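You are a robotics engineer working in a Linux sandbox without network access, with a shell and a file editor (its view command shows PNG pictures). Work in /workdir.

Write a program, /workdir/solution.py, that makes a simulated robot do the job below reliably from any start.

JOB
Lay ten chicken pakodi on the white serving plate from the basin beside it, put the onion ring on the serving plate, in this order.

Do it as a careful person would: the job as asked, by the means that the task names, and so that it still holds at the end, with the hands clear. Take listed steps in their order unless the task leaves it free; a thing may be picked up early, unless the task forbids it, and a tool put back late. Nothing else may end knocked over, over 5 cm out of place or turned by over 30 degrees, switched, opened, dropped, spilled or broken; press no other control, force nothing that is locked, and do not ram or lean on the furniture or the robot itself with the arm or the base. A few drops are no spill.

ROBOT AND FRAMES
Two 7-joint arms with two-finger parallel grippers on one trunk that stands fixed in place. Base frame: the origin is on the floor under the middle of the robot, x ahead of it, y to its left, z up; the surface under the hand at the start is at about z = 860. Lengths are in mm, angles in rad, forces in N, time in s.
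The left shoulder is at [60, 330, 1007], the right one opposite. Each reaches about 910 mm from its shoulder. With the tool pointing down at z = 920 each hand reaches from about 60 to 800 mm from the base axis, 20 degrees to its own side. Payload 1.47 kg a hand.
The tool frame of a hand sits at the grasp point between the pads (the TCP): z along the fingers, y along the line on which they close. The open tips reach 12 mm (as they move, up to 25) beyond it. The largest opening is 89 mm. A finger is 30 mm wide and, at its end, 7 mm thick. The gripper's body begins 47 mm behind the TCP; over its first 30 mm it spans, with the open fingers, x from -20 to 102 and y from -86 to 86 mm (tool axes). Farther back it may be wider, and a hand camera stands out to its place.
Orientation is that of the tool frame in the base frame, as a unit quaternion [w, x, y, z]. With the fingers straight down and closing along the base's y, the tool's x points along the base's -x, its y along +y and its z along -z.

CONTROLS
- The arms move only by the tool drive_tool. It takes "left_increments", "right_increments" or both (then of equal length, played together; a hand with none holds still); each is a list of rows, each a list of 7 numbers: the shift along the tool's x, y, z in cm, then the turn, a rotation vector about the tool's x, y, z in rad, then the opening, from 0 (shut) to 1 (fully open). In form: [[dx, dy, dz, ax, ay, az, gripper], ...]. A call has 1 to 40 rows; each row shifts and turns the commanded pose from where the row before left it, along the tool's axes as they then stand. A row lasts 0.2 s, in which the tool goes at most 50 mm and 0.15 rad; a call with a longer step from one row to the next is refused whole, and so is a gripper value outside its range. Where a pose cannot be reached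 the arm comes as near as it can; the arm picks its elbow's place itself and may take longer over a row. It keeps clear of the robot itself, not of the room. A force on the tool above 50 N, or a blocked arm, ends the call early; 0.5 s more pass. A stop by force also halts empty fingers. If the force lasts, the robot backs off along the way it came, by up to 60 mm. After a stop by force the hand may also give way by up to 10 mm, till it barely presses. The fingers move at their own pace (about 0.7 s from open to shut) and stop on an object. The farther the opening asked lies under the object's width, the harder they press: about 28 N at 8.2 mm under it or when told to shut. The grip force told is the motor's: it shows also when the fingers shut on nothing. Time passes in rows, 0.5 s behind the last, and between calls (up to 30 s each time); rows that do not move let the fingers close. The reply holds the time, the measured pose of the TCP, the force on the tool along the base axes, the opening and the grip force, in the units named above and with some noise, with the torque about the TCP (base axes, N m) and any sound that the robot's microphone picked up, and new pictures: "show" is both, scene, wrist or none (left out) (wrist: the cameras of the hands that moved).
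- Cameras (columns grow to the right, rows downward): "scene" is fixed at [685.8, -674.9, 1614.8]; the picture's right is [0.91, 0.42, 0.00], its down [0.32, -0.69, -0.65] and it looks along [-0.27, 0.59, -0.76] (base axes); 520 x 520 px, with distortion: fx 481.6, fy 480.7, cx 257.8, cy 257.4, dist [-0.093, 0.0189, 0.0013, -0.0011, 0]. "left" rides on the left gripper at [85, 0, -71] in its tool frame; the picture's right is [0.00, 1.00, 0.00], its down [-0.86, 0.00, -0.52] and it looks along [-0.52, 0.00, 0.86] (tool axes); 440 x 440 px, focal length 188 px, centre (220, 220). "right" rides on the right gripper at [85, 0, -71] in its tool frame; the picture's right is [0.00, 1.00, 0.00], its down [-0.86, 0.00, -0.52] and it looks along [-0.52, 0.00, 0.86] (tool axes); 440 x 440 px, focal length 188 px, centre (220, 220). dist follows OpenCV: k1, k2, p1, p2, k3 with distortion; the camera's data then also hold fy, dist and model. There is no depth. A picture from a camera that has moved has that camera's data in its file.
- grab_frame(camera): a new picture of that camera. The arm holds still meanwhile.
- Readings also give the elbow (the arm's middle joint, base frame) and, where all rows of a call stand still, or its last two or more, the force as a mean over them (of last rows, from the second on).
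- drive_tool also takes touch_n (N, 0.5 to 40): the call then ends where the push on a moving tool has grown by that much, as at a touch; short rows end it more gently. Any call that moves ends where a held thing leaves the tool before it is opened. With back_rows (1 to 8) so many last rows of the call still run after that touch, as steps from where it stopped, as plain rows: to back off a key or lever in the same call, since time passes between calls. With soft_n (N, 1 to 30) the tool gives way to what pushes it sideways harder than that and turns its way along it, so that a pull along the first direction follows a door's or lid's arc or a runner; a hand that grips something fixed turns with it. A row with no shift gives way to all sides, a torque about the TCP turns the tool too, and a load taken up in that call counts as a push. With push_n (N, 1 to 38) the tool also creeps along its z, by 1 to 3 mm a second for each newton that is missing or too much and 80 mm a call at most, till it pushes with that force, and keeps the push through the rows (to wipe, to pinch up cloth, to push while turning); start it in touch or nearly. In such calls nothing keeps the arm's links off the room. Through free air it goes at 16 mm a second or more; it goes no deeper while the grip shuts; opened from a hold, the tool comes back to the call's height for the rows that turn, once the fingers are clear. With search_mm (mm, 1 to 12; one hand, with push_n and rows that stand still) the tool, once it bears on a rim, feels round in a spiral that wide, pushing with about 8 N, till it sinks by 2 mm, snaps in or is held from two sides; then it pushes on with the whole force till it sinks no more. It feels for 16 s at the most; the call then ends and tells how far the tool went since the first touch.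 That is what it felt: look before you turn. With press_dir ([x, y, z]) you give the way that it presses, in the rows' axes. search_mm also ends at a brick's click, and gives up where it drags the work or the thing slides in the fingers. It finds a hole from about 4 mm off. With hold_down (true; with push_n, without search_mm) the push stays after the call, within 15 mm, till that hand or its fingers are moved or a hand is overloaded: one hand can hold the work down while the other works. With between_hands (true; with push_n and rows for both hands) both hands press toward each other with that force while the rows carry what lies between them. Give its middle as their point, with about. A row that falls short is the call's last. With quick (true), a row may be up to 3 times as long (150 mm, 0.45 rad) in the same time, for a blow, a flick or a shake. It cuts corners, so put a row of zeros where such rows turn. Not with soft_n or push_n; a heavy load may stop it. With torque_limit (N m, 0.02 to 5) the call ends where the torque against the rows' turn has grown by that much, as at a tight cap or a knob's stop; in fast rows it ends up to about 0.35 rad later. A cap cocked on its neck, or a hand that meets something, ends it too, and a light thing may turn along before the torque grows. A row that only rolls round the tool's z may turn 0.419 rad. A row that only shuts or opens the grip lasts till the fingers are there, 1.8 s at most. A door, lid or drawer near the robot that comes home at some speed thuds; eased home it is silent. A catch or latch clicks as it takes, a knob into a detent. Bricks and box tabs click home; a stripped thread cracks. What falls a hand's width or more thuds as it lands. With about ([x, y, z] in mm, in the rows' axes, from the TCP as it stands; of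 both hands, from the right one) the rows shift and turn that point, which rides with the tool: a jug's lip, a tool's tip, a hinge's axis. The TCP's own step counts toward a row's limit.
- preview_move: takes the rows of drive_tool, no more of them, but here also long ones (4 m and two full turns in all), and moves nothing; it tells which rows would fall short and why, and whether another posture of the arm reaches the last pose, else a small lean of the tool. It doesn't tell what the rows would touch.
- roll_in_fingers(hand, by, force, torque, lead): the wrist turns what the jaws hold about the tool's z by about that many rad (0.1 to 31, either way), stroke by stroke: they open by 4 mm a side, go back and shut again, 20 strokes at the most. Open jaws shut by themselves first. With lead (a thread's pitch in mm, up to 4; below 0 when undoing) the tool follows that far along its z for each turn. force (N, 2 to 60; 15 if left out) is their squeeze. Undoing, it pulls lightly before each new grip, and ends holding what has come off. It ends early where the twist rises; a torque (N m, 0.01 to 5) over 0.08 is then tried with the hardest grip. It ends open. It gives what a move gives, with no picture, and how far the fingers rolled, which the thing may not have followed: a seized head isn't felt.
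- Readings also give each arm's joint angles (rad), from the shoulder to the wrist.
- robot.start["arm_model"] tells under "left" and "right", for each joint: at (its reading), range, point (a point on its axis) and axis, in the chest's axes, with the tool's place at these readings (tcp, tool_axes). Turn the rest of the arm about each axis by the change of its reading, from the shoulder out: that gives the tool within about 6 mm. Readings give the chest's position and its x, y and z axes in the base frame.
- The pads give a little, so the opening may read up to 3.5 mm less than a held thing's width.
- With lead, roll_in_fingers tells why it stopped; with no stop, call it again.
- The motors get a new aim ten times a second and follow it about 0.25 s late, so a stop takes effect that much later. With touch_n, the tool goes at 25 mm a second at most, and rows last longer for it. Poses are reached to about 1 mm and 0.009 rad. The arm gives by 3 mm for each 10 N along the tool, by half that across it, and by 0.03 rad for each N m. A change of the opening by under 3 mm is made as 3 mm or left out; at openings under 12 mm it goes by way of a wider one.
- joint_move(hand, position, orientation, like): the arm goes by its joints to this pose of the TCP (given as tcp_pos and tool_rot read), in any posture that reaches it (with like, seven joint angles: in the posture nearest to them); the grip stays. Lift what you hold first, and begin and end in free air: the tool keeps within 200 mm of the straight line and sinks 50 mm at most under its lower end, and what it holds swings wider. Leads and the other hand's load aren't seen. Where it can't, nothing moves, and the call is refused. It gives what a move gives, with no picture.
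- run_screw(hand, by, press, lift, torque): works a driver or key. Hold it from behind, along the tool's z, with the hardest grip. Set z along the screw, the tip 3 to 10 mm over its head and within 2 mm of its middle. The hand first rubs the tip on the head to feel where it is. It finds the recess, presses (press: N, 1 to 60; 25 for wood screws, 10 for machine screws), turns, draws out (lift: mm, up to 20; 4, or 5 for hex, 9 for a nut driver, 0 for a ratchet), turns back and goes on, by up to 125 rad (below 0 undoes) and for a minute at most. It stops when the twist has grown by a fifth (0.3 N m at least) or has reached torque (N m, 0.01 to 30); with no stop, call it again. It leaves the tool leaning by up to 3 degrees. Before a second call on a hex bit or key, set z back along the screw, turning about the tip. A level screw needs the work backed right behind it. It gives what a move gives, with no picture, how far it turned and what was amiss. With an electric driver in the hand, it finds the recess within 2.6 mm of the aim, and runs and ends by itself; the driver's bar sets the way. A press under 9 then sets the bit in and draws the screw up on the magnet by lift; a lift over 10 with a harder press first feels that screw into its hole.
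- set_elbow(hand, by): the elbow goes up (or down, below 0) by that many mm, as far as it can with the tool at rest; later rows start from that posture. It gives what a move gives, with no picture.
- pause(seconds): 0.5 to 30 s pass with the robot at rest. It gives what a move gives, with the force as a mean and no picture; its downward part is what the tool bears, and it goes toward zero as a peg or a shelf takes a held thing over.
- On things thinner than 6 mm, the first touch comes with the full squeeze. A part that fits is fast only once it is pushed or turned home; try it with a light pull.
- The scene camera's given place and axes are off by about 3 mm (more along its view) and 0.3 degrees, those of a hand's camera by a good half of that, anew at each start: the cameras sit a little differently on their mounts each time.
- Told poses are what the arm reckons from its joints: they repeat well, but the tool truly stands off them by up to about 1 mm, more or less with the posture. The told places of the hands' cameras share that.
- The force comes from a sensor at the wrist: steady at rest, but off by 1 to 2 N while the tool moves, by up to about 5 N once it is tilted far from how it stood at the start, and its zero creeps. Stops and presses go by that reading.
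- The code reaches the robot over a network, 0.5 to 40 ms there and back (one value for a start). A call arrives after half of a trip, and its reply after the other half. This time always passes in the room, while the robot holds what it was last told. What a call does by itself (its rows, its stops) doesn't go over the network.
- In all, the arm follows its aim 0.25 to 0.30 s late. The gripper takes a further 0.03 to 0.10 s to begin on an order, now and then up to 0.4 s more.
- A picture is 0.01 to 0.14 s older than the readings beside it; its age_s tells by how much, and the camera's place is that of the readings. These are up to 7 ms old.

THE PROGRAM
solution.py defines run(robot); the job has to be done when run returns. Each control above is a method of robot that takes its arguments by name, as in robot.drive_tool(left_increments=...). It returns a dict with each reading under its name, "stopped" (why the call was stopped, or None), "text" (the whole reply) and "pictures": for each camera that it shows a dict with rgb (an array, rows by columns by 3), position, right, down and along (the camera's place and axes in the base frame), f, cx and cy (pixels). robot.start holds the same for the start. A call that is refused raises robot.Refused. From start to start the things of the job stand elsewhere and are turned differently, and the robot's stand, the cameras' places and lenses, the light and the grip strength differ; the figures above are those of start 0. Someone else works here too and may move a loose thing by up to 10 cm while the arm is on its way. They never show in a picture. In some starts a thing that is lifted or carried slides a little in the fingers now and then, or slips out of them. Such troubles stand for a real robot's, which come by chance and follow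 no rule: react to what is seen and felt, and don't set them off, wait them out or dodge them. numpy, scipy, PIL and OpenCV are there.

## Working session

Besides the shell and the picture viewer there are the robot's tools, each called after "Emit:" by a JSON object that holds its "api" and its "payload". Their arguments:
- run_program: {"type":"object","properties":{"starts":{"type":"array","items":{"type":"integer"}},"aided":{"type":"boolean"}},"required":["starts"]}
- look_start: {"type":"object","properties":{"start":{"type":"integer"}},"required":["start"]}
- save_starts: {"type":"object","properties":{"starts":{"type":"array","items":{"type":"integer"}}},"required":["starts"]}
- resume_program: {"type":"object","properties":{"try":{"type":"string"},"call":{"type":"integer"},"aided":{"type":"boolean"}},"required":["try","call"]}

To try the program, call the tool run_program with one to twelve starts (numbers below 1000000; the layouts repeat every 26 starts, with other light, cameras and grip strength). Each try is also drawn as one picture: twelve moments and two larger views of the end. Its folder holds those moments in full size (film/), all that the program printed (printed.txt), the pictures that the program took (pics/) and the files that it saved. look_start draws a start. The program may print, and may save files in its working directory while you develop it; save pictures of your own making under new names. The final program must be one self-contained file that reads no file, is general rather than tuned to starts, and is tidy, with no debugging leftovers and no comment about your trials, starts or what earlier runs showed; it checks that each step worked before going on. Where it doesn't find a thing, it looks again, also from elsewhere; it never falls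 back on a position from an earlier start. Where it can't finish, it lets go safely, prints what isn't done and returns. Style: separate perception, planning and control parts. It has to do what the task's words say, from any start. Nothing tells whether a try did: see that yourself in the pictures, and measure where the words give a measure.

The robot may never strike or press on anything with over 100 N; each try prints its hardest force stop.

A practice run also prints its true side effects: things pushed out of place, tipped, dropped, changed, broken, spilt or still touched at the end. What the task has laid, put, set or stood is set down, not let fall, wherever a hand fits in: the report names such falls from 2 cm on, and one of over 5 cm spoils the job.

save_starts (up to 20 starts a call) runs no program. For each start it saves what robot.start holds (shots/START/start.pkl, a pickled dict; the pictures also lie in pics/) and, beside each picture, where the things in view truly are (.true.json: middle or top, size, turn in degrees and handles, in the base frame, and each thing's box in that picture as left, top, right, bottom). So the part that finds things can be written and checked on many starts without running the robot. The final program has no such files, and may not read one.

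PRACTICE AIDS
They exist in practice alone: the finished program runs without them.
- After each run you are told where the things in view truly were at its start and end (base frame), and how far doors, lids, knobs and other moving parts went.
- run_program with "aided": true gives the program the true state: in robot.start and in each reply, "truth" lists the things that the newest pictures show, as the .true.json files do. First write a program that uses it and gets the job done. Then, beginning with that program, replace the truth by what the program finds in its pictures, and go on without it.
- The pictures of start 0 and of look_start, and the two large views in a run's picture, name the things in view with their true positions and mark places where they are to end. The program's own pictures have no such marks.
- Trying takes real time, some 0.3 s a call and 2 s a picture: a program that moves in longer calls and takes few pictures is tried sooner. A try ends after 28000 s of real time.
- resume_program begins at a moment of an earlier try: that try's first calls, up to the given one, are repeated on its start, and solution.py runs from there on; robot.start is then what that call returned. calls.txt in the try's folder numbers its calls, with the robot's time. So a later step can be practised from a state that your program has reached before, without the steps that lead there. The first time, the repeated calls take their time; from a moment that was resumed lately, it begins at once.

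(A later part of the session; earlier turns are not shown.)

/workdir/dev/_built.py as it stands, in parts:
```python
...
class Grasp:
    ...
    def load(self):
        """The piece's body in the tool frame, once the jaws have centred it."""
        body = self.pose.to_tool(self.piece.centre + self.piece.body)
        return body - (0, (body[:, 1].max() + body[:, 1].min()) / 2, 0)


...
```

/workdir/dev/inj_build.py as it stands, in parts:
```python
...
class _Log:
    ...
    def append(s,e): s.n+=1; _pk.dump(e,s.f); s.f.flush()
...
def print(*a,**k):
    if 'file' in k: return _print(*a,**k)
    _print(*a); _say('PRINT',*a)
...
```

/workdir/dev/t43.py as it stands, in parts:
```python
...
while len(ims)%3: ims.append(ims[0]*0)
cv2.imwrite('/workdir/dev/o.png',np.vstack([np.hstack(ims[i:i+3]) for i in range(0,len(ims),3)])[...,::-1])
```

Emit:
{"api": "run_program", "payload": {"starts": [104,107,109,112,114,117,120,123,126,129]}}

```text
start 104: the program ran to its end; ended at 735 s after 475 calls; force stops 0; side effects: none; picture: runs/020_start104/film.png
truly, at the start (base frame, mm): serving plate middle [612.0, 201.0, 871.0], turned -84.0 degrees; chicken pakodi middle [676.0, -124.0, 877.0], turned 43.0 degrees; chicken pakodi middle [619.0, -43.0, 875.0], turned -157.0 degrees; chicken pakodi middle [567.0, -114.0, 875.0], turned -50.0 degrees; chicken pakodi middle [650.0, -68.0, 876.0], turned 155.0 degrees; chicken pakodi middle [569.0, -48.0, 876.0], turned -117.0 degrees; chicken pakodi middle [621.0, -124.0, 873.0], turned -9.0 degrees; chicken pakodi middle [606.0, -16.0, 885.0], turned -156.0 degrees; chicken pakodi middle [578.0, -148.0, 879.0], turned 1.0 degrees; chicken pakodi middle [654.0, -102.0, 883.0], turned 55.0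 degrees; chicken pakodi middle [594.0, -107.0, 875.0], turned 61.0 degrees; chicken pakodi middle [647.0, -157.0, 880.0], turned 21.0 degrees; chicken pakodi middle [673.0, -43.0, 883.0], turned 135.0 degrees; onion ring middle [548.0, -423.0, 887.0], turned -93.0 degrees; pakodi basin middle [619.0, -88.0, 904.0], turned -88.0 degrees; onion slice middle [607.0, -323.0, 882.0], turned -137.0 degrees
truly, at the end (base frame, mm): serving plate middle [618.0, 200.0, 871.0], turned -82.0 degrees; chicken pakodi middle [653.0, 170.0, 878.0], turned 40.0 degrees; chicken pakodi middle [562.0, 226.0, 877.0], turned 113.0 degrees; chicken pakodi middle [629.0, 256.0, 876.0], turned -21.0 degrees; chicken pakodi middle [652.0, 135.0, 882.0], turned -177.0 degrees; chicken pakodi middle [632.0, 215.0, 877.0], turned 34.0 degrees; chicken pakodi middle [683.0, 190.0, 880.0], turned 93.0 degrees; chicken pakodi middle [612.0, -37.0, 882.0], turned -162.0 degrees; chicken pakodi middle [676.0, 230.0, 881.0], turned 89.0 degrees; chicken pakodi middle [585.0, 248.0, 880.0], turned 145.0 degrees; chicken pakodi middle [656.0, 252.0, 879.0], turned 81.0 degrees; chicken pakodi middle [641.0, -179.0, 877.0], turned 18.0 degrees; chicken pakodi middle [616.0, 279.0, 893.0], turned -149.0 degrees; onion ring middle [583.0, 168.0, 874.0], turned -31.0 degrees; onion slice middle [607.0, -323.0, 882.0], turned -137.0 degrees; onion slice middle [624.0, -406.0, 882.0], turned -5.0 degrees
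truly, parts that move: middle table drawer slides from 0 (shut) to 330 (open) mm: 0 at the start, 0 to 0 on the way, 0 at the end; left table drawer slides from 0 (shut) to 330 (open) mm: 0 at the start, 0 to 0 on the way, 0 at the end

start 107: the program ran to its end; ended at 664 s after 439 calls; force stops 0; side effects: none; picture: runs/020_start107/film.png
truly, at the start (base frame, mm): serving plate middle [620.0, 300.0, 871.0], turned -90.0 degrees; chicken pakodi middle [706.0, -13.0, 877.0], turned 39.0 degrees; chicken pakodi middle [655.0, 72.0, 875.0], turned -161.0 degrees; chicken pakodi middle [599.0, 4.0, 875.0], turned -54.0 degrees; chicken pakodi middle [684.0, 44.0, 876.0], turned 152.0 degrees; chicken pakodi middle [605.0, 69.0, 876.0], turned -121.0 degrees; chicken pakodi middle [651.0, -10.0, 873.0], turned -13.0 degrees; chicken pakodi middle [644.0, 99.0, 885.0], turned -160.0 degrees; chicken pakodi middle [607.0, -31.0, 879.0], turned -3.0 degrees; chicken pakodi middle [685.0, 10.0, 883.0], turned 51.0 degrees; chicken pakodi middle [626.0, 9.0, 875.0], turned 57.0 degrees; chicken pakodi middle [675.0, -44.0, 880.0], turned 17.0 degrees; chicken pakodi middle [708.0, 67.0, 883.0], turned 131.0 degrees; onion ring middle [517.0, -366.0, 887.0], turned -73.0 degrees; onion slice middle [539.0, -252.0, 882.0], turned -117.0 degrees; onion slice middle [585.0, -267.0, 886.0], turned -168.0 degrees
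truly, at the end (base frame, mm): serving plate middle [621.0, 300.0, 871.0], turned -90.0 degrees; chicken pakodi middle [711.0, -12.0, 877.0], turned 39.0 degrees; chicken pakodi middle [582.0, 365.0, 882.0], turned 142.0 degrees; chicken pakodi middle [685.0, 321.0, 880.0], turned -122.0 degrees; chicken pakodi middle [655.0, 270.0, 877.0], turned -176.0 degrees; chicken pakodi middle [669.0, 353.0, 882.0], turned -176.0 degrees; chicken pakodi middle [626.0, 365.0, 876.0], turned 26.0 degrees; chicken pakodi middle [645.0, 228.0, 888.0], turned 58.0 degrees; chicken pakodi middle [684.0, 294.0, 882.0], turned -154.0 degrees; chicken pakodi middle [610.0, 316.0, 879.0], turned 174.0 degrees; chicken pakodi middle [657.0, 313.0, 877.0], turned -102.0 degrees; chicken pakodi middle [675.0, -41.0, 879.0], turned 18.0 degrees; chicken pakodi middle [557.0, 321.0, 887.0], turned -161.0 degrees; onion ring middle [593.0, 267.0, 872.0], turned -8.0 degrees; onion slice middle [539.0, -252.0, 882.0], turned -117.0 degrees; onion slice middle [583.0, -325.0, 882.0], turned 15.0 degrees
truly, parts that move: middle table drawer slides from 0 (shut) to 330 (open) mm: 0 at the start, 0 to 0 on the way, 0 at the end

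start 109: the program ran to its end; ended at 618 s after 421 calls; force stops 0; side effects: none; picture: runs/020_start109/film.png
truly, at the start (base frame, mm): serving plate middle [630.0, 404.0, 871.0], turned -88.0 degrees; chicken pakodi middle [683.0, 86.0, 877.0], turned 42.0 degrees; chicken pakodi middle [628.0, 168.0, 875.0], turned -158.0 degrees; chicken pakodi middle [575.0, 97.0, 875.0], turned -51.0 degrees; chicken pakodi middle [659.0, 142.0, 876.0], turned 155.0 degrees; chicken pakodi middle [578.0, 163.0, 876.0], turned -118.0 degrees; chicken pakodi middle [629.0, 86.0, 873.0], turned -9.0 degrees; chicken pakodi middle [615.0, 195.0, 885.0], turned -157.0 degrees; chicken pakodi middle [586.0, 63.0, 879.0], turned 0.0 degrees; chicken pakodi middle [662.0, 108.0, 883.0], turned 54.0 degrees; chicken pakodi middle [602.0, 104.0, 875.0], turned 60.0 degrees; chicken pakodi middle [654.0, 53.0, 880.0], turned 20.0 degrees; chicken pakodi middle [681.0, 166.0, 883.0], turned 134.0 degrees; onion ring middle [483.0, -247.0, 887.0], turned -95.0 degrees; onion slice middle [545.0, -150.0, 882.0], turned -139.0 degrees; pakodi basin middle [627.0, 123.0, 904.0], turned -89.0 degrees
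truly, at the end (base frame, mm): serving plate middle [632.0, 403.0, 871.0], turned -87.0 degrees; chicken pakodi middle [686.0, 87.0, 877.0], turned 48.0 degrees; chicken pakodi middle [653.0, 454.0, 876.0], turned -151.0 degrees; chicken pakodi middle [696.0, 374.0, 881.0], turned -51.0 degrees; chicken pakodi middle [669.0, 359.0, 879.0], turned -93.0 degrees; chicken pakodi middle [696.0, 441.0, 884.0], turned -79.0 degrees; chicken pakodi middle [629.0, 356.0, 874.0], turned 33.0 degrees; chicken pakodi middle [575.0, 456.0, 896.0], turned -178.0 degrees; chicken pakodi middle [652.0, 391.0, 878.0], turned 68.0 degrees; chicken pakodi middle [615.0, 456.0, 881.0], turned -167.0 degrees; chicken pakodi middle [681.0, 401.0, 876.0], turned 53.0 degrees; chicken pakodi middle [650.0, 60.0, 877.0], turned 22.0 degrees; chicken pakodi middle [612.0, 329.0, 890.0], turned 150.0 degrees; onion ring middle [612.0, 398.0, 872.0], turned -69.0 degrees; lemon middle [613.0, -394.0, 908.0]; small chopping board middle [561.0, -269.0, 870.0], turned -97.0 degrees
truly, parts that move: middle table drawer slides from 0 (shut) to 330 (open) mm: 0 at the start, 0 to 0 on the way, 0 at the end; left table drawer slides from 0 (shut) to 330 (open) mm: 0 at the start, 0 to 0 on the way, 0 at the end

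start 112: the program ran to its end; ended at 632 s after 430 calls; force stops 0; side effects: none; picture: runs/020_start112/film.png
truly, at the start (base frame, mm): serving plate middle [627.0, 301.0, 871.0], turned -91.0 degrees; chicken pakodi middle [694.0, -9.0, 877.0], turned 43.0 degrees; chicken pakodi middle [637.0, 71.0, 875.0], turned -156.0 degrees; chicken pakodi middle [586.0, -1.0, 875.0], turned -49.0 degrees; chicken pakodi middle [668.0, 46.0, 876.0], turned 156.0 degrees; chicken pakodi middle [587.0, 65.0, 876.0], turned -117.0 degrees; chicken pakodi middle [640.0, -10.0, 873.0], turned -8.0 degrees; chicken pakodi middle [624.0, 98.0, 885.0], turned -156.0 degrees; chicken pakodi middle [597.0, -35.0, 879.0], turned 1.0 degrees; chicken pakodi middle [672.0, 12.0, 883.0], turned 56.0 degrees; chicken pakodi middle [613.0, 7.0, 875.0], turned 62.0 degrees; chicken pakodi middle [666.0, -43.0, 880.0], turned 21.0 degrees; chicken pakodi middle [691.0, 71.0, 883.0], turned 135.0 degrees; onion ring middle [511.0, -318.0, 887.0], turned -89.0 degrees; onion slice middle [563.0, -215.0, 882.0], turned -133.0 degrees; onion slice middle [586.0, -247.0, 882.0], turned -93.0 degrees
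truly, at the end (base frame, mm): serving plate middle [628.0, 301.0, 871.0], turned -90.0 degrees; chicken pakodi middle [634.0, 378.0, 885.0], turned 27.0 degrees; chicken pakodi middle [623.0, 266.0, 876.0], turned -114.0 degrees; chicken pakodi middle [698.0, 268.0, 883.0], turned -47.0 degrees; chicken pakodi middle [627.0, 346.0, 877.0], turned -148.0 degrees; chicken pakodi middle [688.0, 343.0, 883.0], turned -90.0 degrees; chicken pakodi middle [647.0, 321.0, 874.0], turned 14.0 degrees; chicken pakodi middle [612.0, 95.0, 885.0], turned -144.0 degrees; chicken pakodi middle [660.0, 268.0, 879.0], turned -164.0 degrees; chicken pakodi middle [651.0, 233.0, 883.0], turned 55.0 degrees; chicken pakodi middle [677.0, 299.0, 876.0], turned 95.0 degrees; chicken pakodi middle [664.0, -43.0, 877.0], turned 20.0 degrees; chicken pakodi middle [586.0, 244.0, 888.0], turned 166.0 degrees; onion ring middle [587.0, 319.0, 872.0], turned 0.0 degrees; onion slice middle [585.0, -296.0, 882.0], turned -1.0 degrees; small chopping board middle [591.0, -332.0, 870.0], turned -91.0 degrees
truly, parts that move: left table drawer slides from 0 (shut) to 330 (open) mm: 0 at the start, 0 to 0 on the way, 0 at the end; middle table drawer slides from 0 (shut) to 330 (open) mm: 0 at the start, 0 to 0 on the way, 0 at the end

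start 114: the program ran to its end; ended at 891 s after 599 calls; force stops 0; side effects: none; picture: runs/020_start114/film.png
truly, at the start (base frame, mm): serving plate middle [686.0, 204.0, 871.0], turned -86.0 degrees; chicken pakodi middle [718.0, -123.0, 877.0], turned 37.0 degrees; chicken pakodi middle [669.0, -37.0, 875.0], turned -163.0 degrees; chicken pakodi middle [611.0, -103.0, 875.0], turned -56.0 degrees; chicken pakodi middle [698.0, -66.0, 876.0], turned 150.0 degrees; chicken pakodi middle [619.0, -37.0, 876.0], turned -123.0 degrees; chicken pakodi middle [663.0, -118.0, 873.0], turned -14.0 degrees; chicken pakodi middle [659.0, -9.0, 885.0], turned -162.0 degrees; chicken pakodi middle [618.0, -138.0, 879.0], turned -5.0 degrees; chicken pakodi middle [698.0, -100.0, 883.0], turned 49.0 degrees; chicken pakodi middle [638.0, -98.0, 875.0], turned 55.0 degrees; chicken pakodi middle [685.0, -153.0, 880.0], turned 15.0 degrees; chicken pakodi middle [723.0, -43.0, 883.0], turned 129.0 degrees; onion ring middle [502.0, -422.0, 887.0], turned -108.0 degrees; onion slice middle [585.0, -341.0, 882.0], turned -152.0 degrees; pakodi basin middle [665.0, -81.0, 904.0], turned -94.0 degrees
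truly, at the end (base frame, mm): serving plate middle [687.0, 204.0, 871.0], turned -86.0 degrees; chicken pakodi middle [686.0, 265.0, 880.0], turned 92.0 degrees; chicken pakodi middle [716.0, 149.0, 879.0], turned -163.0 degrees; chicken pakodi middle [715.0, 259.0, 878.0], turned -79.0 degrees; chicken pakodi middle [706.0, -95.0, 876.0], turned 161.0 degrees; chicken pakodi middle [755.0, 217.0, 881.0], turned -169.0 degrees; chicken pakodi middle [690.0, 229.0, 874.0], turned 55.0 degrees; chicken pakodi middle [632.0, 239.0, 885.0], turned 79.0 degrees; chicken pakodi middle [741.0, 181.0, 879.0], turned -70.0 degrees; chicken pakodi middle [699.0, 187.0, 880.0], turned -166.0 degrees; chicken pakodi middle [734.0, 246.0, 879.0], turned 67.0 degrees; chicken pakodi middle [657.0, 265.0, 885.0], turned 69.0 degrees; chicken pakodi middle [724.0, -47.0, 882.0], turned 133.0 degrees; onion ring middle [652.0, 173.0, 874.0], turned -65.0 degrees; back burner knob middle [327.0, 645.0, 912.0], turned to 0.0 degrees (shut 0.0, open 150.0); onion slice middle [580.0, -426.0, 882.0], turned -20.0 degrees
truly, parts that move: middle table drawer slides from 0 (shut) to 330 (open) mm: 0 at the start, 0 to 0 on the way, 0 at the end; left table drawer slides from 0 (shut) to 330 (open) mm: 0 at the start, 0 to 0 on the way, 0 at the end; back burner knob turns from 0 (shut) to 150 (open) degrees: 0 at the start, 0 to 0 on the way, 0 at the end

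start 117: the program ran to its end; ended at 721 s after 478 calls; force stops 0; side effects: none; picture: runs/020_start117/film.png
truly, at the start (base frame, mm): serving plate middle [620.0, 350.0, 871.0], turned -90.0 degrees; chicken pakodi middle [705.0, 42.0, 877.0], turned 41.0 degrees; chicken pakodi middle [651.0, 125.0, 875.0], turned -159.0 degrees; chicken pakodi middle [597.0, 55.0, 875.0], turned -52.0 degrees; chicken pakodi middle [682.0, 98.0, 876.0], turned 154.0 degrees; chicken pakodi middle [601.0, 121.0, 876.0], turned -119.0 degrees; chicken pakodi middle [651.0, 43.0, 873.0], turned -11.0 degrees; chicken pakodi middle [639.0, 152.0, 885.0], turned -158.0 degrees; chicken pakodi middle [607.0, 20.0, 879.0], turned -1.0 degrees; chicken pakodi middle [684.0, 64.0, 883.0], turned 53.0 degrees; chicken pakodi middle [624.0, 61.0, 875.0], turned 59.0 degrees; chicken pakodi middle [675.0, 9.0, 880.0], turned 19.0 degrees; chicken pakodi middle [705.0, 122.0, 883.0], turned 133.0 degrees; onion ring middle [522.0, -316.0, 887.0], turned -76.0 degrees; pakodi basin middle [650.0, 80.0, 904.0], turned -90.0 degrees; onion slice middle [550.0, -203.0, 882.0], turned -120.0 degrees
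truly, at the end (base frame, mm): serving plate middle [616.0, 349.0, 871.0], turned -91.0 degrees; chicken pakodi middle [709.0, 39.0, 877.0], turned 46.0 degrees; chicken pakodi middle [643.0, 318.0, 879.0], turned -48.0 degrees; chicken pakodi middle [670.0, 379.0, 878.0], turned 114.0 degrees; chicken pakodi middle [592.0, 292.0, 878.0], turned -150.0 degrees; chicken pakodi middle [642.0, 359.0, 877.0], turned -174.0 degrees; chicken pakodi middle [627.0, 292.0, 873.0], turned -54.0 degrees; chicken pakodi middle [612.0, 398.0, 881.0], turned -157.0 degrees; chicken pakodi middle [682.0, 320.0, 883.0], turned -136.0 degrees; chicken pakodi middle [658.0, 415.0, 886.0], turned 154.0 degrees; chicken pakodi middle [673.0, 346.0, 877.0], turned 68.0 degrees; chicken pakodi middle [675.0, 11.0, 879.0], turned 21.0 degrees; chicken pakodi middle [557.0, 395.0, 889.0], turned -163.0 degrees; onion ring middle [577.0, 328.0, 872.0], turned 25.0 degrees; onion slice middle [550.0, -203.0, 882.0], turned -120.0 degrees; onion slice middle [590.0, -278.0, 882.0], turned 12.0 degrees
truly, parts that move: middle table drawer slides from 0 (shut) to 330 (open) mm: 0 at the start, 0 to 0 on the way, 0 at the end

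start 120: the program ran to its end; ended at 771 s after 511 calls; force stops 0; side effects: none; picture: runs/020_start120/film.png
truly, at the start (base frame, mm): serving plate middle [620.0, 300.0, 871.0], turned -90.0 degrees; chicken pakodi middle [672.0, -26.0, 877.0], turned 38.0 degrees; chicken pakodi middle [622.0, 59.0, 875.0], turned -161.0 degrees; chicken pakodi middle [565.0, -8.0, 875.0], turned -54.0 degrees; chicken pakodi middle [651.0, 31.0, 876.0], turned 151.0 degrees; chicken pakodi middle [572.0, 58.0, 876.0], turned -122.0 degrees; chicken pakodi middle [618.0, -22.0, 873.0], turned -13.0 degrees; chicken pakodi middle [612.0, 87.0, 885.0], turned -161.0 degrees; chicken pakodi middle [573.0, -43.0, 879.0], turned -4.0 degrees; chicken pakodi middle [652.0, -3.0, 883.0], turned 51.0 degrees; chicken pakodi middle [592.0, -3.0, 875.0], turned 56.0 degrees; chicken pakodi middle [641.0, -57.0, 880.0], turned 16.0 degrees; chicken pakodi middle [676.0, 54.0, 883.0], turned 130.0 degrees; onion ring middle [513.0, -323.0, 887.0], turned -91.0 degrees; pakodi basin middle [619.0, 14.0, 904.0], turned -93.0 degrees; onion slice middle [567.0, -221.0, 882.0], turned -134.0 degrees
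truly, at the end (base frame, mm): serving plate middle [620.0, 301.0, 871.0], turned -91.0 degrees; chicken pakodi middle [595.0, 353.0, 879.0], turned 32.0 degrees; chicken pakodi middle [599.0, 240.0, 879.0], turned -98.0 degrees; chicken pakodi middle [674.0, 323.0, 876.0], turned -43.0 degrees; chicken pakodi middle [564.0, 332.0, 883.0], turned -166.0 degrees; chicken pakodi middle [688.0, 283.0, 882.0], turned -72.0 degrees; chicken pakodi middle [629.0, 370.0, 878.0], turned -3.0 degrees; chicken pakodi middle [599.0, 81.0, 880.0], turned -158.0 degrees; chicken pakodi middle [666.0, 351.0, 883.0], turned 23.0 degrees; chicken pakodi middle [632.0, 318.0, 879.0], turned -173.0 degrees; chicken pakodi middle [655.0, 293.0, 876.0], turned 88.0 degrees; chicken pakodi middle [634.0, -56.0, 877.0], turned 15.0 degrees; chicken pakodi middle [643.0, 253.0, 883.0], turned -153.0 degrees; onion ring middle [588.0, 292.0, 872.0], turned -156.0 degrees; onion slice middle [588.0, -303.0, 882.0], turned -2.0 degrees; small chopping board middle [592.0, -339.0, 870.0], turned -93.0 degrees
truly, parts that move: middle table drawer slides from 0 (shut) to 330 (open) mm: 0 at the start, 0 to 0 on the way, 0 at the end; left table drawer slides from 0 (shut) to 330 (open) mm: 0 at the start, 0 to 0 on the way, 0 at the end

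start 123: the program ran to its end; ended at 665 s after 442 calls; force stops 0; side effects: none; picture: runs/020_start123/film.png
truly, at the start (base frame, mm): serving plate middle [619.0, 392.0, 871.0], turned -92.0 degrees; chicken pakodi middle [655.0, 73.0, 877.0], turned 45.0 degrees; chicken pakodi middle [595.0, 152.0, 875.0], turned -154.0 degrees; chicken pakodi middle [546.0, 78.0, 875.0], turned -47.0 degrees; chicken pakodi middle [627.0, 128.0, 876.0], turned 158.0 degrees; chicken pakodi middle [545.0, 144.0, 876.0], turned -115.0 degrees; chicken pakodi middle [600.0, 71.0, 873.0], turned -6.0 degrees; chicken pakodi middle [581.0, 178.0, 885.0], turned -154.0 degrees; chicken pakodi middle [558.0, 45.0, 879.0], turned 3.0 degrees; chicken pakodi middle [632.0, 94.0, 883.0], turned 58.0 degrees; chicken pakodi middle [573.0, 87.0, 875.0], turned 63.0 degrees; chicken pakodi middle [627.0, 39.0, 880.0], turned 23.0 degrees; chicken pakodi middle [648.0, 153.0, 883.0], turned 137.0 degrees; onion ring middle [487.0, -233.0, 887.0], turned -90.0 degrees; onion slice middle [540.0, -130.0, 882.0], turned -134.0 degrees; onion slice middle [563.0, -163.0, 882.0], turned -94.0 degrees
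truly, at the end (base frame, mm): serving plate middle [622.0, 395.0, 871.0], turned -91.0 degrees; chicken pakodi middle [632.0, 385.0, 878.0], turned 155.0 degrees; chicken pakodi middle [634.0, 442.0, 876.0], turned -176.0 degrees; chicken pakodi middle [689.0, 393.0, 880.0], turned -25.0 degrees; chicken pakodi middle [652.0, 347.0, 879.0], turned 154.0 degrees; chicken pakodi middle [681.0, 436.0, 883.0], turned -103.0 degrees; chicken pakodi middle [671.0, 369.0, 874.0], turned 123.0 degrees; chicken pakodi middle [596.0, 455.0, 885.0], turned -69.0 degrees; chicken pakodi middle [560.0, 51.0, 879.0], turned 2.0 degrees; chicken pakodi middle [586.0, 382.0, 881.0], turned -82.0 degrees; chicken pakodi middle [656.0, 404.0, 876.0], turned 101.0 degrees; chicken pakodi middle [621.0, 43.0, 877.0], turned 24.0 degrees; chicken pakodi middle [604.0, 330.0, 887.0], turned -178.0 degrees; onion ring middle [552.0, 409.0, 878.0], turned -88.0 degrees; small chopping board middle [567.0, -248.0, 870.0], turned -92.0 degrees; onion slice middle [562.0, -212.0, 882.0], turned -2.0 degrees
truly, parts that move: middle table drawer slides from 0 (shut) to 330 (open) mm: 0 at the start, 0 to 0 on the way, 0 at the end

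start 126: the program ran to its end; ended at 769 s after 511 calls; force stops 0; side effects: none; picture: runs/020_start126/film.png
truly, at the start (base frame, mm): serving plate middle [636.0, 330.0, 871.0], turned -64.0 degrees; chicken pakodi middle [703.0, -28.0, 877.0], turned 38.0 degrees; chicken pakodi middle [654.0, 58.0, 875.0], turned -162.0 degrees; chicken pakodi middle [596.0, -9.0, 875.0], turned -55.0 degrees; chicken pakodi middle [683.0, 29.0, 876.0], turned 150.0 degrees; chicken pakodi middle [603.0, 56.0, 876.0], turned -122.0 degrees; chicken pakodi middle [649.0, -23.0, 873.0], turned -14.0 degrees; chicken pakodi middle [643.0, 85.0, 885.0], turned -161.0 degrees; chicken pakodi middle [604.0, -44.0, 879.0], turned -4.0 degrees; chicken pakodi middle [683.0, -5.0, 883.0], turned 50.0 degrees; chicken pakodi middle [623.0, -4.0, 875.0], turned 56.0 degrees; chicken pakodi middle [671.0, -59.0, 880.0], turned 16.0 degrees; chicken pakodi middle [707.0, 52.0, 883.0], turned 130.0 degrees; onion ring middle [463.0, -334.0, 887.0], turned -101.0 degrees; onion slice middle [535.0, -243.0, 882.0], turned -145.0 degrees; onion slice middle [551.0, -280.0, 882.0], turned -105.0 degrees
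truly, at the end (base frame, mm): serving plate middle [638.0, 337.0, 871.0], turned -62.0 degrees; chicken pakodi middle [646.0, 277.0, 881.0], turned 34.0 degrees; chicken pakodi middle [604.0, 274.0, 881.0], turned -161.0 degrees; chicken pakodi middle [699.0, 311.0, 880.0], turned -51.0 degrees; chicken pakodi middle [675.0, 391.0, 880.0], turned 88.0 degrees; chicken pakodi middle [703.0, 365.0, 882.0], turned -89.0 degrees; chicken pakodi middle [679.0, 294.0, 875.0], turned -5.0 degrees; chicken pakodi middle [601.0, 382.0, 883.0], turned -137.0 degrees; chicken pakodi middle [646.0, 326.0, 878.0], turned -39.0 degrees; chicken pakodi middle [642.0, 401.0, 881.0], turned 126.0 degrees; chicken pakodi middle [677.0, 335.0, 876.0], turned 64.0 degrees; chicken pakodi middle [663.0, -57.0, 877.0], turned 17.0 degrees; chicken pakodi middle [705.0, 55.0, 882.0], turned 129.0 degrees; onion ring middle [591.0, 334.0, 874.0], turned 72.0 degrees; onion slice middle [541.0, -328.0, 882.0], turned -12.0 degrees; small chopping board middle [539.0, -364.0, 870.0], turned -103.0 degrees
truly, parts that move: middle table drawer slides from 0 (shut) to 330 (open) mm: 0 at the start, 0 to 0 on the way, 0 at the end

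start 129: the program ran to its end; ended at 712 s after 473 calls; force stops 0; side effects: none; picture: runs/020_start129/film.png
truly, at the start (base frame, mm): serving plate middle [634.0, 351.0, 871.0], turned -87.0 degrees; chicken pakodi middle [704.0, 25.0, 877.0], turned 40.0 degrees; chicken pakodi middle [651.0, 109.0, 875.0], turned -159.0 degrees; chicken pakodi middle [596.0, 39.0, 875.0], turned -52.0 degrees; chicken pakodi middle [681.0, 82.0, 876.0], turned 153.0 degrees; chicken pakodi middle [601.0, 105.0, 876.0], turned -120.0 degrees; chicken pakodi middle [649.0, 28.0, 873.0], turned -11.0 degrees; chicken pakodi middle [639.0, 136.0, 885.0], turned -159.0 degrees; chicken pakodi middle [606.0, 5.0, 879.0], turned -2.0 degrees; chicken pakodi middle [683.0, 48.0, 883.0], turned 53.0 degrees; chicken pakodi middle [623.0, 46.0, 875.0], turned 59.0 degrees; chicken pakodi middle [674.0, -7.0, 880.0], turned 19.0 degrees; chicken pakodi middle [705.0, 106.0, 883.0], turned 132.0 degrees; onion ring middle [480.0, -304.0, 887.0], turned -75.0 degrees; onion slice middle [505.0, -191.0, 882.0], turned -119.0 degrees; onion slice middle [550.0, -207.0, 886.0], turned -169.0 degrees
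truly, at the end (base frame, mm): serving plate middle [637.0, 347.0, 871.0], turned -84.0 degrees; chicken pakodi middle [638.0, 376.0, 878.0], turned -32.0 degrees; chicken pakodi middle [640.0, 323.0, 876.0], turned -81.0 degrees; chicken pakodi middle [711.0, 325.0, 883.0], turned -42.0 degrees; chicken pakodi middle [629.0, 286.0, 880.0], turned -170.0 degrees; chicken pakodi middle [691.0, 386.0, 881.0], turned 125.0 degrees; chicken pakodi middle [665.0, 353.0, 874.0], turned -86.0 degrees; chicken pakodi middle [664.0, 272.0, 889.0], turned -165.0 degrees; chicken pakodi middle [605.0, 8.0, 879.0], turned -1.0 degrees; chicken pakodi middle [677.0, 314.0, 881.0], turned 80.0 degrees; chicken pakodi middle [691.0, 347.0, 876.0], turned 84.0 degrees; chicken pakodi middle [665.0, -2.0, 877.0], turned 18.0 degrees; chicken pakodi middle [649.0, 415.0, 888.0], turned 34.0 degrees; onion ring middle [601.0, 363.0, 872.0], turned -13.0 degrees; onion slice middle [547.0, -264.0, 882.0], turned 13.0 degrees; onion slice middle [505.0, -191.0, 882.0], turned -119.0 degrees
truly, parts that move: middle table drawer slides from 0 (shut) to 330 (open) mm: 0 at the start, 0 to 0 on the way, 0 at the end; left table drawer slides from 0 (shut) to 330 (open) mm: 0 at the start, 0 to 0 on the way, 0 at the end
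```

```bash
cd /workdir; ls runs/020_start104 runs/020_start104/film; ls runs/020_start104/pics | tail -4; sed -n '26,34p' runs/020_start104/calls.txt | cut -c1-200; cat runs/020_*/printed.txt | head; grep -ilE 'left the tool|thud' runs/020_*/calls.txt
```

```text
runs/020_start104:
calls.txt
film
film.png
pics
printed.txt
solution.py

runs/020_start104/film:
00_0s.png
01_7s.png
02_55s.png
03_87s.png
04_127s.png
05_163s.png
06_239s.png
07_298s.png
08_419s.png
09_523s.png
10_687s.png
11_735s.png
519_right.json
519_right.png
521_right.json
521_right.png
26 41.6 s grab_frame
27 44.1 s drive_tool
28 47.2 s drive_tool
29 49.3 s drive_tool
30 50.1 s drive_tool
31 51.6 s drive_tool
32 54.8 s drive_tool
33 54.8 s grab_frame
34 56.5 s drive_tool
```

View /workdir/runs/020_start104/film.png

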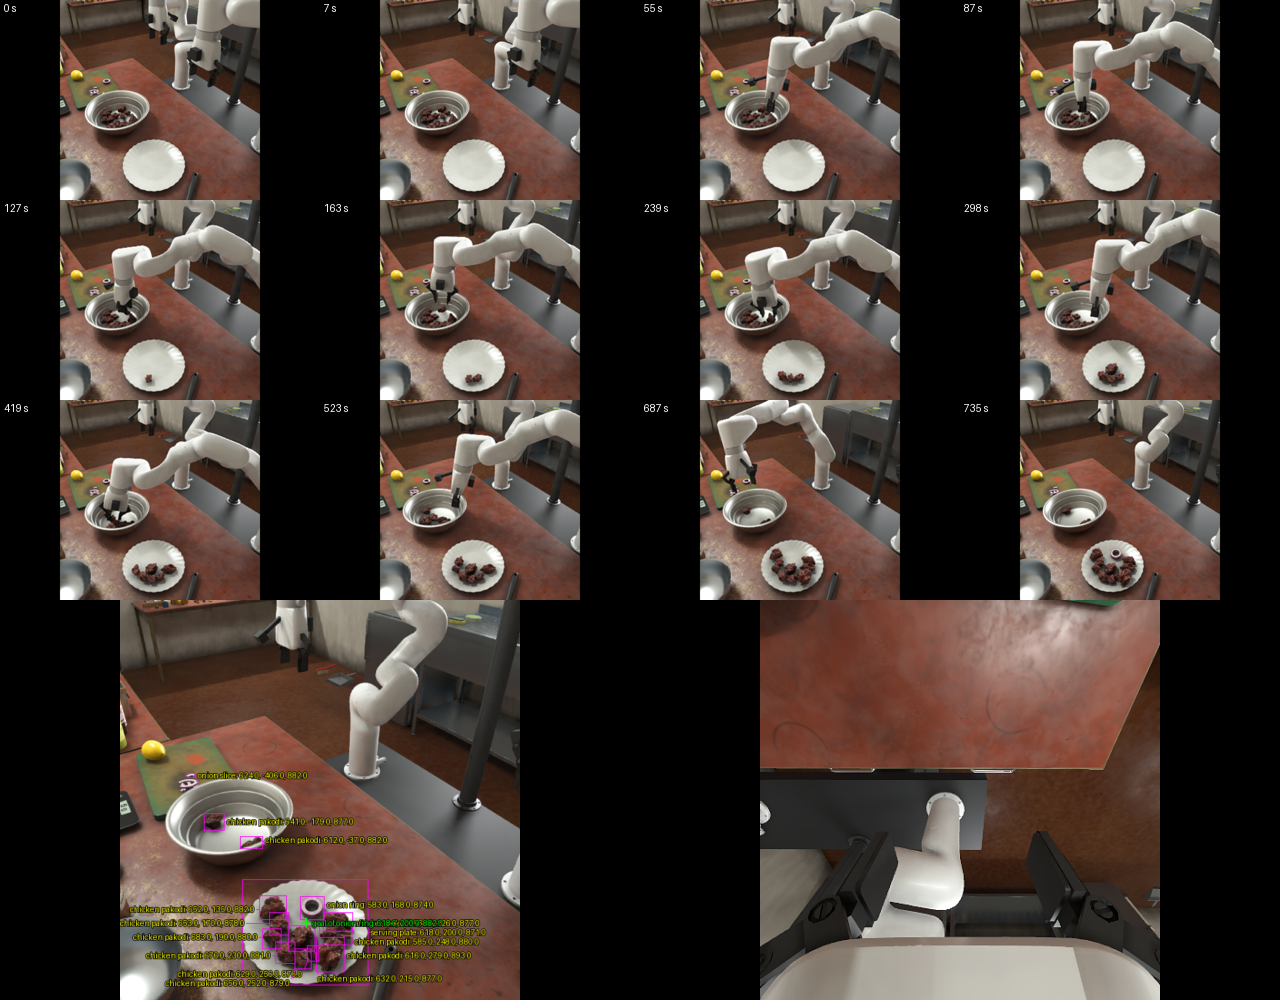

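```bash
cd /workdir && cat > dev/ends.py <<'E'
import sys,glob,cv2,numpy as np
ims=[]
for d in sorted(glob.glob('/workdir/runs/%s_start*'%sys.argv[1])):
    f=sorted(glob.glob(d+'/film/*.png'))[-1]; im=cv2.imread(f)
    h=im.shape[0]; im=im[int(h*0.4):,int(h*0.1):int(h*0.9)]
    im=cv2.resize(im,(400,300),interpolation=cv2.INTER_CUBIC); cv2.putText(im,d.split('start')[-1],(5,20),0,0.6,(0,255,255),2); ims.append(im)
while len(ims)%4: ims.append(ims[0]*0)
cv2.imwrite('/workdir/dev/o.png',np.vstack([np.hstack(ims[i:i+4]) for i in range(0,len(ims),4)]))
E
python dev/ends.py 020; cut -d' ' -f4- runs/020_*/calls.txt | sort | uniq -c | sort -rn | head; head -c 600 runs/020_start104/pics/519_right.json
```

```text
   3083 drive_tool
   1669 grab_frame
     27 set_elbow
{"position": [591.4, 129.4, 1066.3], "right": [0.6543, -0.7562, -0.0056], "down": [-0.7101, -0.6169, 0.3394], "along": [-0.2601, -0.2181, -0.9406], "f": 187.5, "cx": 220.0, "cy": 220.0, "age_s": 0.028}
```

View /workdir/dev/o.png

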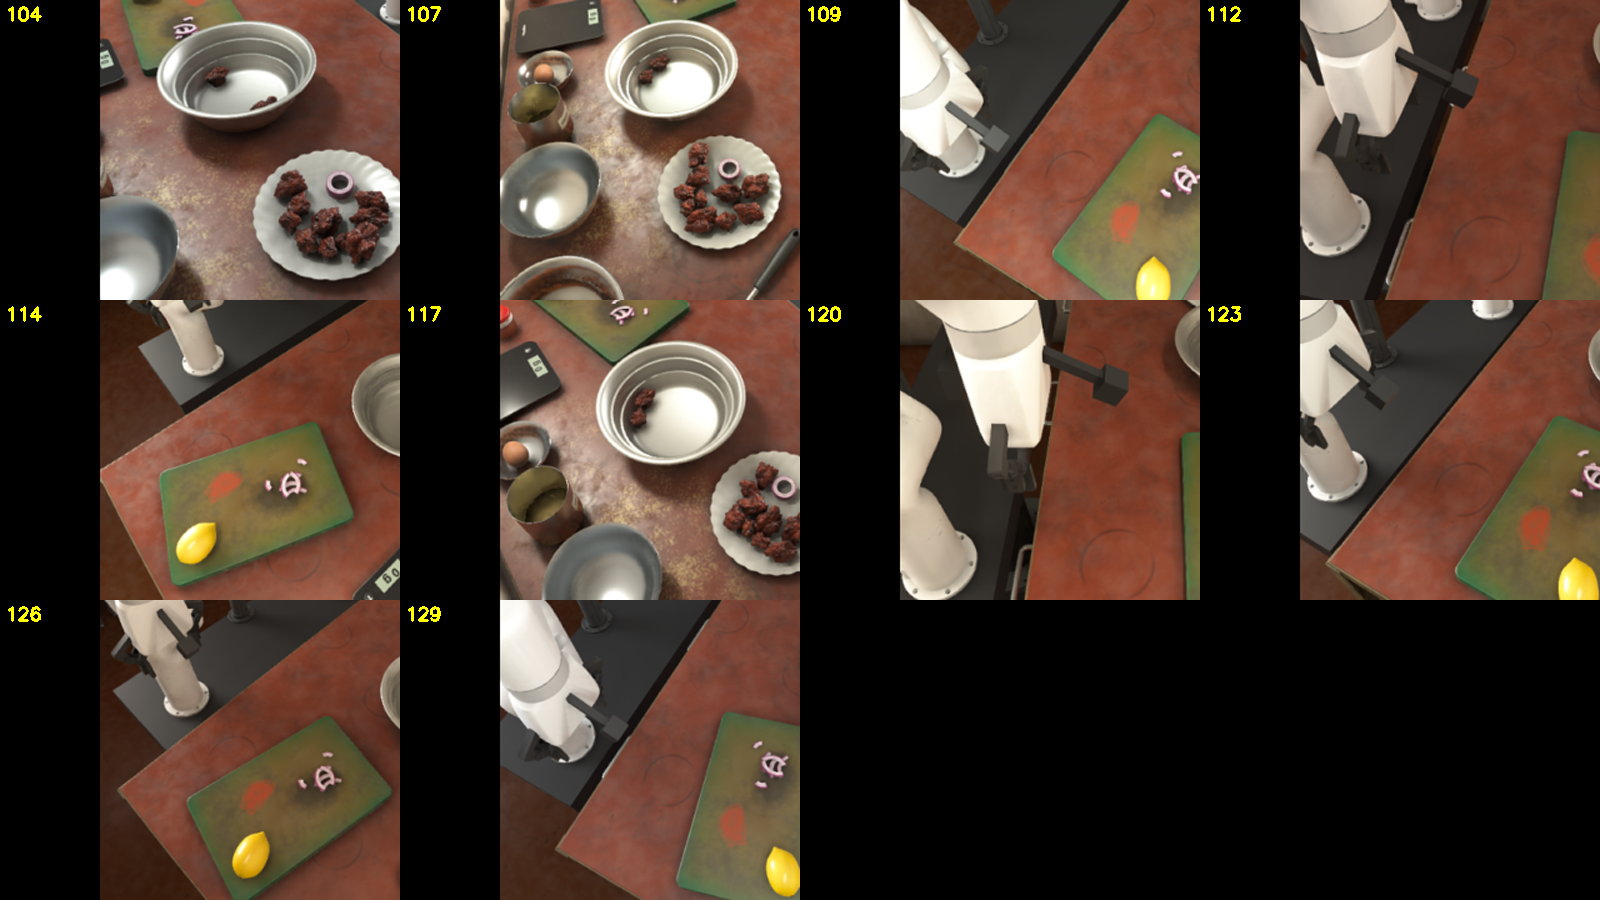

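```bash
cd /workdir && cat > dev/ends.py <<'E'
import sys,glob,cv2,json,numpy as np
ims=[]
for d in sorted(glob.glob('/workdir/runs/%s_start*'%sys.argv[1])):
    fs=sorted(glob.glob(d+'/pics/*.png'),key=lambda f:int(f.split('/')[-1].split('_')[0]))
    im=cv2.imread(fs[-1])[10:330,60:380].copy()
    cv2.putText(im,d.split('start')[-1],(5,20),0,0.6,(0,255,255),2); ims.append(im)
while len(ims)%5: ims.append(ims[0]*0)
cv2.imwrite('/workdir/dev/o.png',np.vstack([np.hstack(ims[i:i+5]) for i in range(0,len(ims),5)]))
E
python dev/ends.py 020; ls runs/020_start104/pics | wc -l; grep -c grab runs/020_start104/calls.txt
```

```text
338
166
```

View /workdir/dev/o.png

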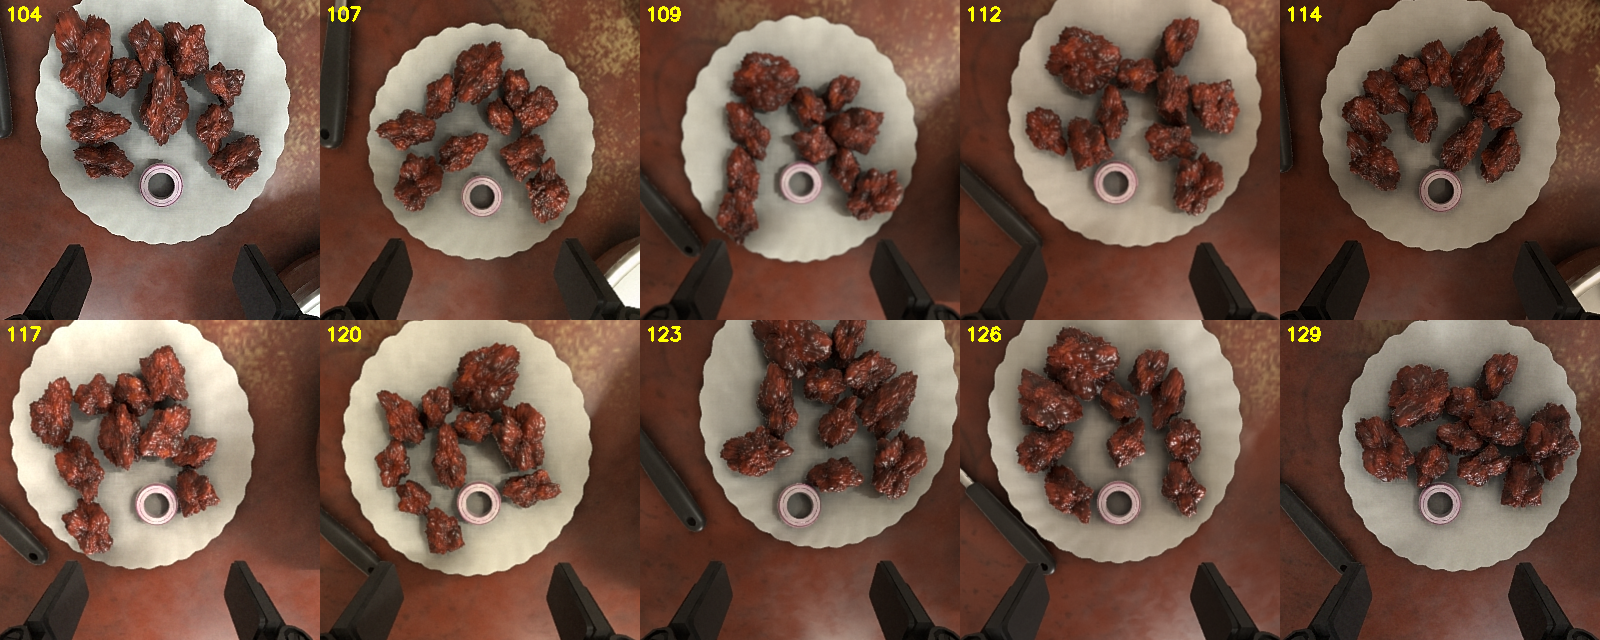

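```bash
cd /workdir && cat > dev/seq.py <<'E'
import sys,glob,json,itertools,numpy as np
P={104:(612,201),107:(620,300),109:(630,404),112:(627,301),114:(686,204),117:(620,350),120:(620,300),123:(619,392),126:(636,330),129:(634,351)}
for d in sorted(glob.glob('/workdir/runs/%s_start*'%sys.argv[1])):
    s=int(d.split('start')[-1]); p=np.array(P[s])
    fs=sorted(glob.glob(d+'/pics/*.json'),key=lambda f:int(f.split('/')[-1].split('_')[0])); out=[]
    for f in fs:
        if 'scene' in f or '/000_' in f: continue
        j=json.load(open(f)); x=np.array(j['position']); view=abs(x[2]-1066)<2.5
        dy=p[1]-x[1]; zone='P' if dy<150 else 'B' if dy<470 else 'R'
        out.append((zone if view else zone.lower(),int(f.split('/')[-1].split('_')[0])))
    print(s,' '.join(k+(str(n) if (n:=len(list(g)))>1 else '') for k,g in itertools.groupby(out,key=lambda e:e[0])))
E
python dev/seq.py 020 | sed 's/B4 b/b/g; s/p P3/+/g'
```

```text
104 b3 P3 b b b + b + b + b b + b b + b + b b b + b b b + b + b b + b3 R5 r p P8
107 b3 P3 b b + b b + b + b b b + b + b + b b + b + b b + b b + b3 R5 r p4 P4 p
109 b3 P3 b b + b + b b + b + b b b + b b + b + b + b + b b + B4 R5 r p P8
112 b3 P3 b b b + b + b + b + b b + b b + b + b b + b b + b b + B4 R4 r R p P8
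114 b3 P3 b b b + b b + b b + b b b b + b + b b b b b + b b + b b + b b b + b b P3 b3 R5 r p4 P4 p
117 b3 P3 b b b + b + b b + b + b b b b b + b + b b + b + b b + b b + B4 R4 r R p P8
120 b3 P3 b b b + b b + b + b b + b b b + b b + b b b + b b + b b + b b + B4 R r R2 r2 p P8
123 b3 P3 b b + b + b b + b b + b P3 b b b + b b + b + b b + b b + B4 R5 r p P8
126 b3 P3 b b b + b + b + b b + b b b + b + + b b b b b + b b b + b + b + B4 R4 r2 p P8
129 b3 P3 b b b + b + b b + b b + b + b b b + b b + b + b + b b + + + B4 R4 r2 p P8
```

```bash
cd /workdir && cat > dev/seq2.py <<'E'
import sys,glob,json,numpy as np,cv2
P={114:(686,204),123:(619,392)}; ims=[]
for s,p in P.items():
    d='/workdir/runs/020_start%d'%s
    fs=sorted(glob.glob(d+'/pics/*left.json'),key=lambda f:int(f.split('/')[-1].split('_')[0]))
    X=[np.array(json.load(open(f))['position']) for f in fs]
    for i in range(6,len(fs)):
        if p[1]-X[i][1]<150 and abs(X[i][2]-1066)<2.5 and p[1]-X[i-1][1]>=150:
            print(s,[(fs[k].split('/')[-1][:3],X[k].round().tolist()) for k in (i-2,i-1,i)])
            for k in (i-2,i-1,i): ims.append(cv2.imread(fs[k][:-4]+'png'))
cv2.imwrite('/workdir/dev/o.png',cv2.resize(np.vstack([np.hstack(ims[i:i+3]) for i in range(0,len(ims),3)]),None,fx=0.8,fy=0.8))
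E
python dev/seq2.py
```

```text
114 [('582', [700.0, -104.0, 1066.0]), ('586', [702.0, -103.0, 1044.0]), ('593', [712.0, 198.0, 1067.0])]
123 [('206', [636.0, 97.0, 1066.0]), ('209', [674.0, 21.0, 1027.0]), ('216', [644.0, 397.0, 1067.0])]
```

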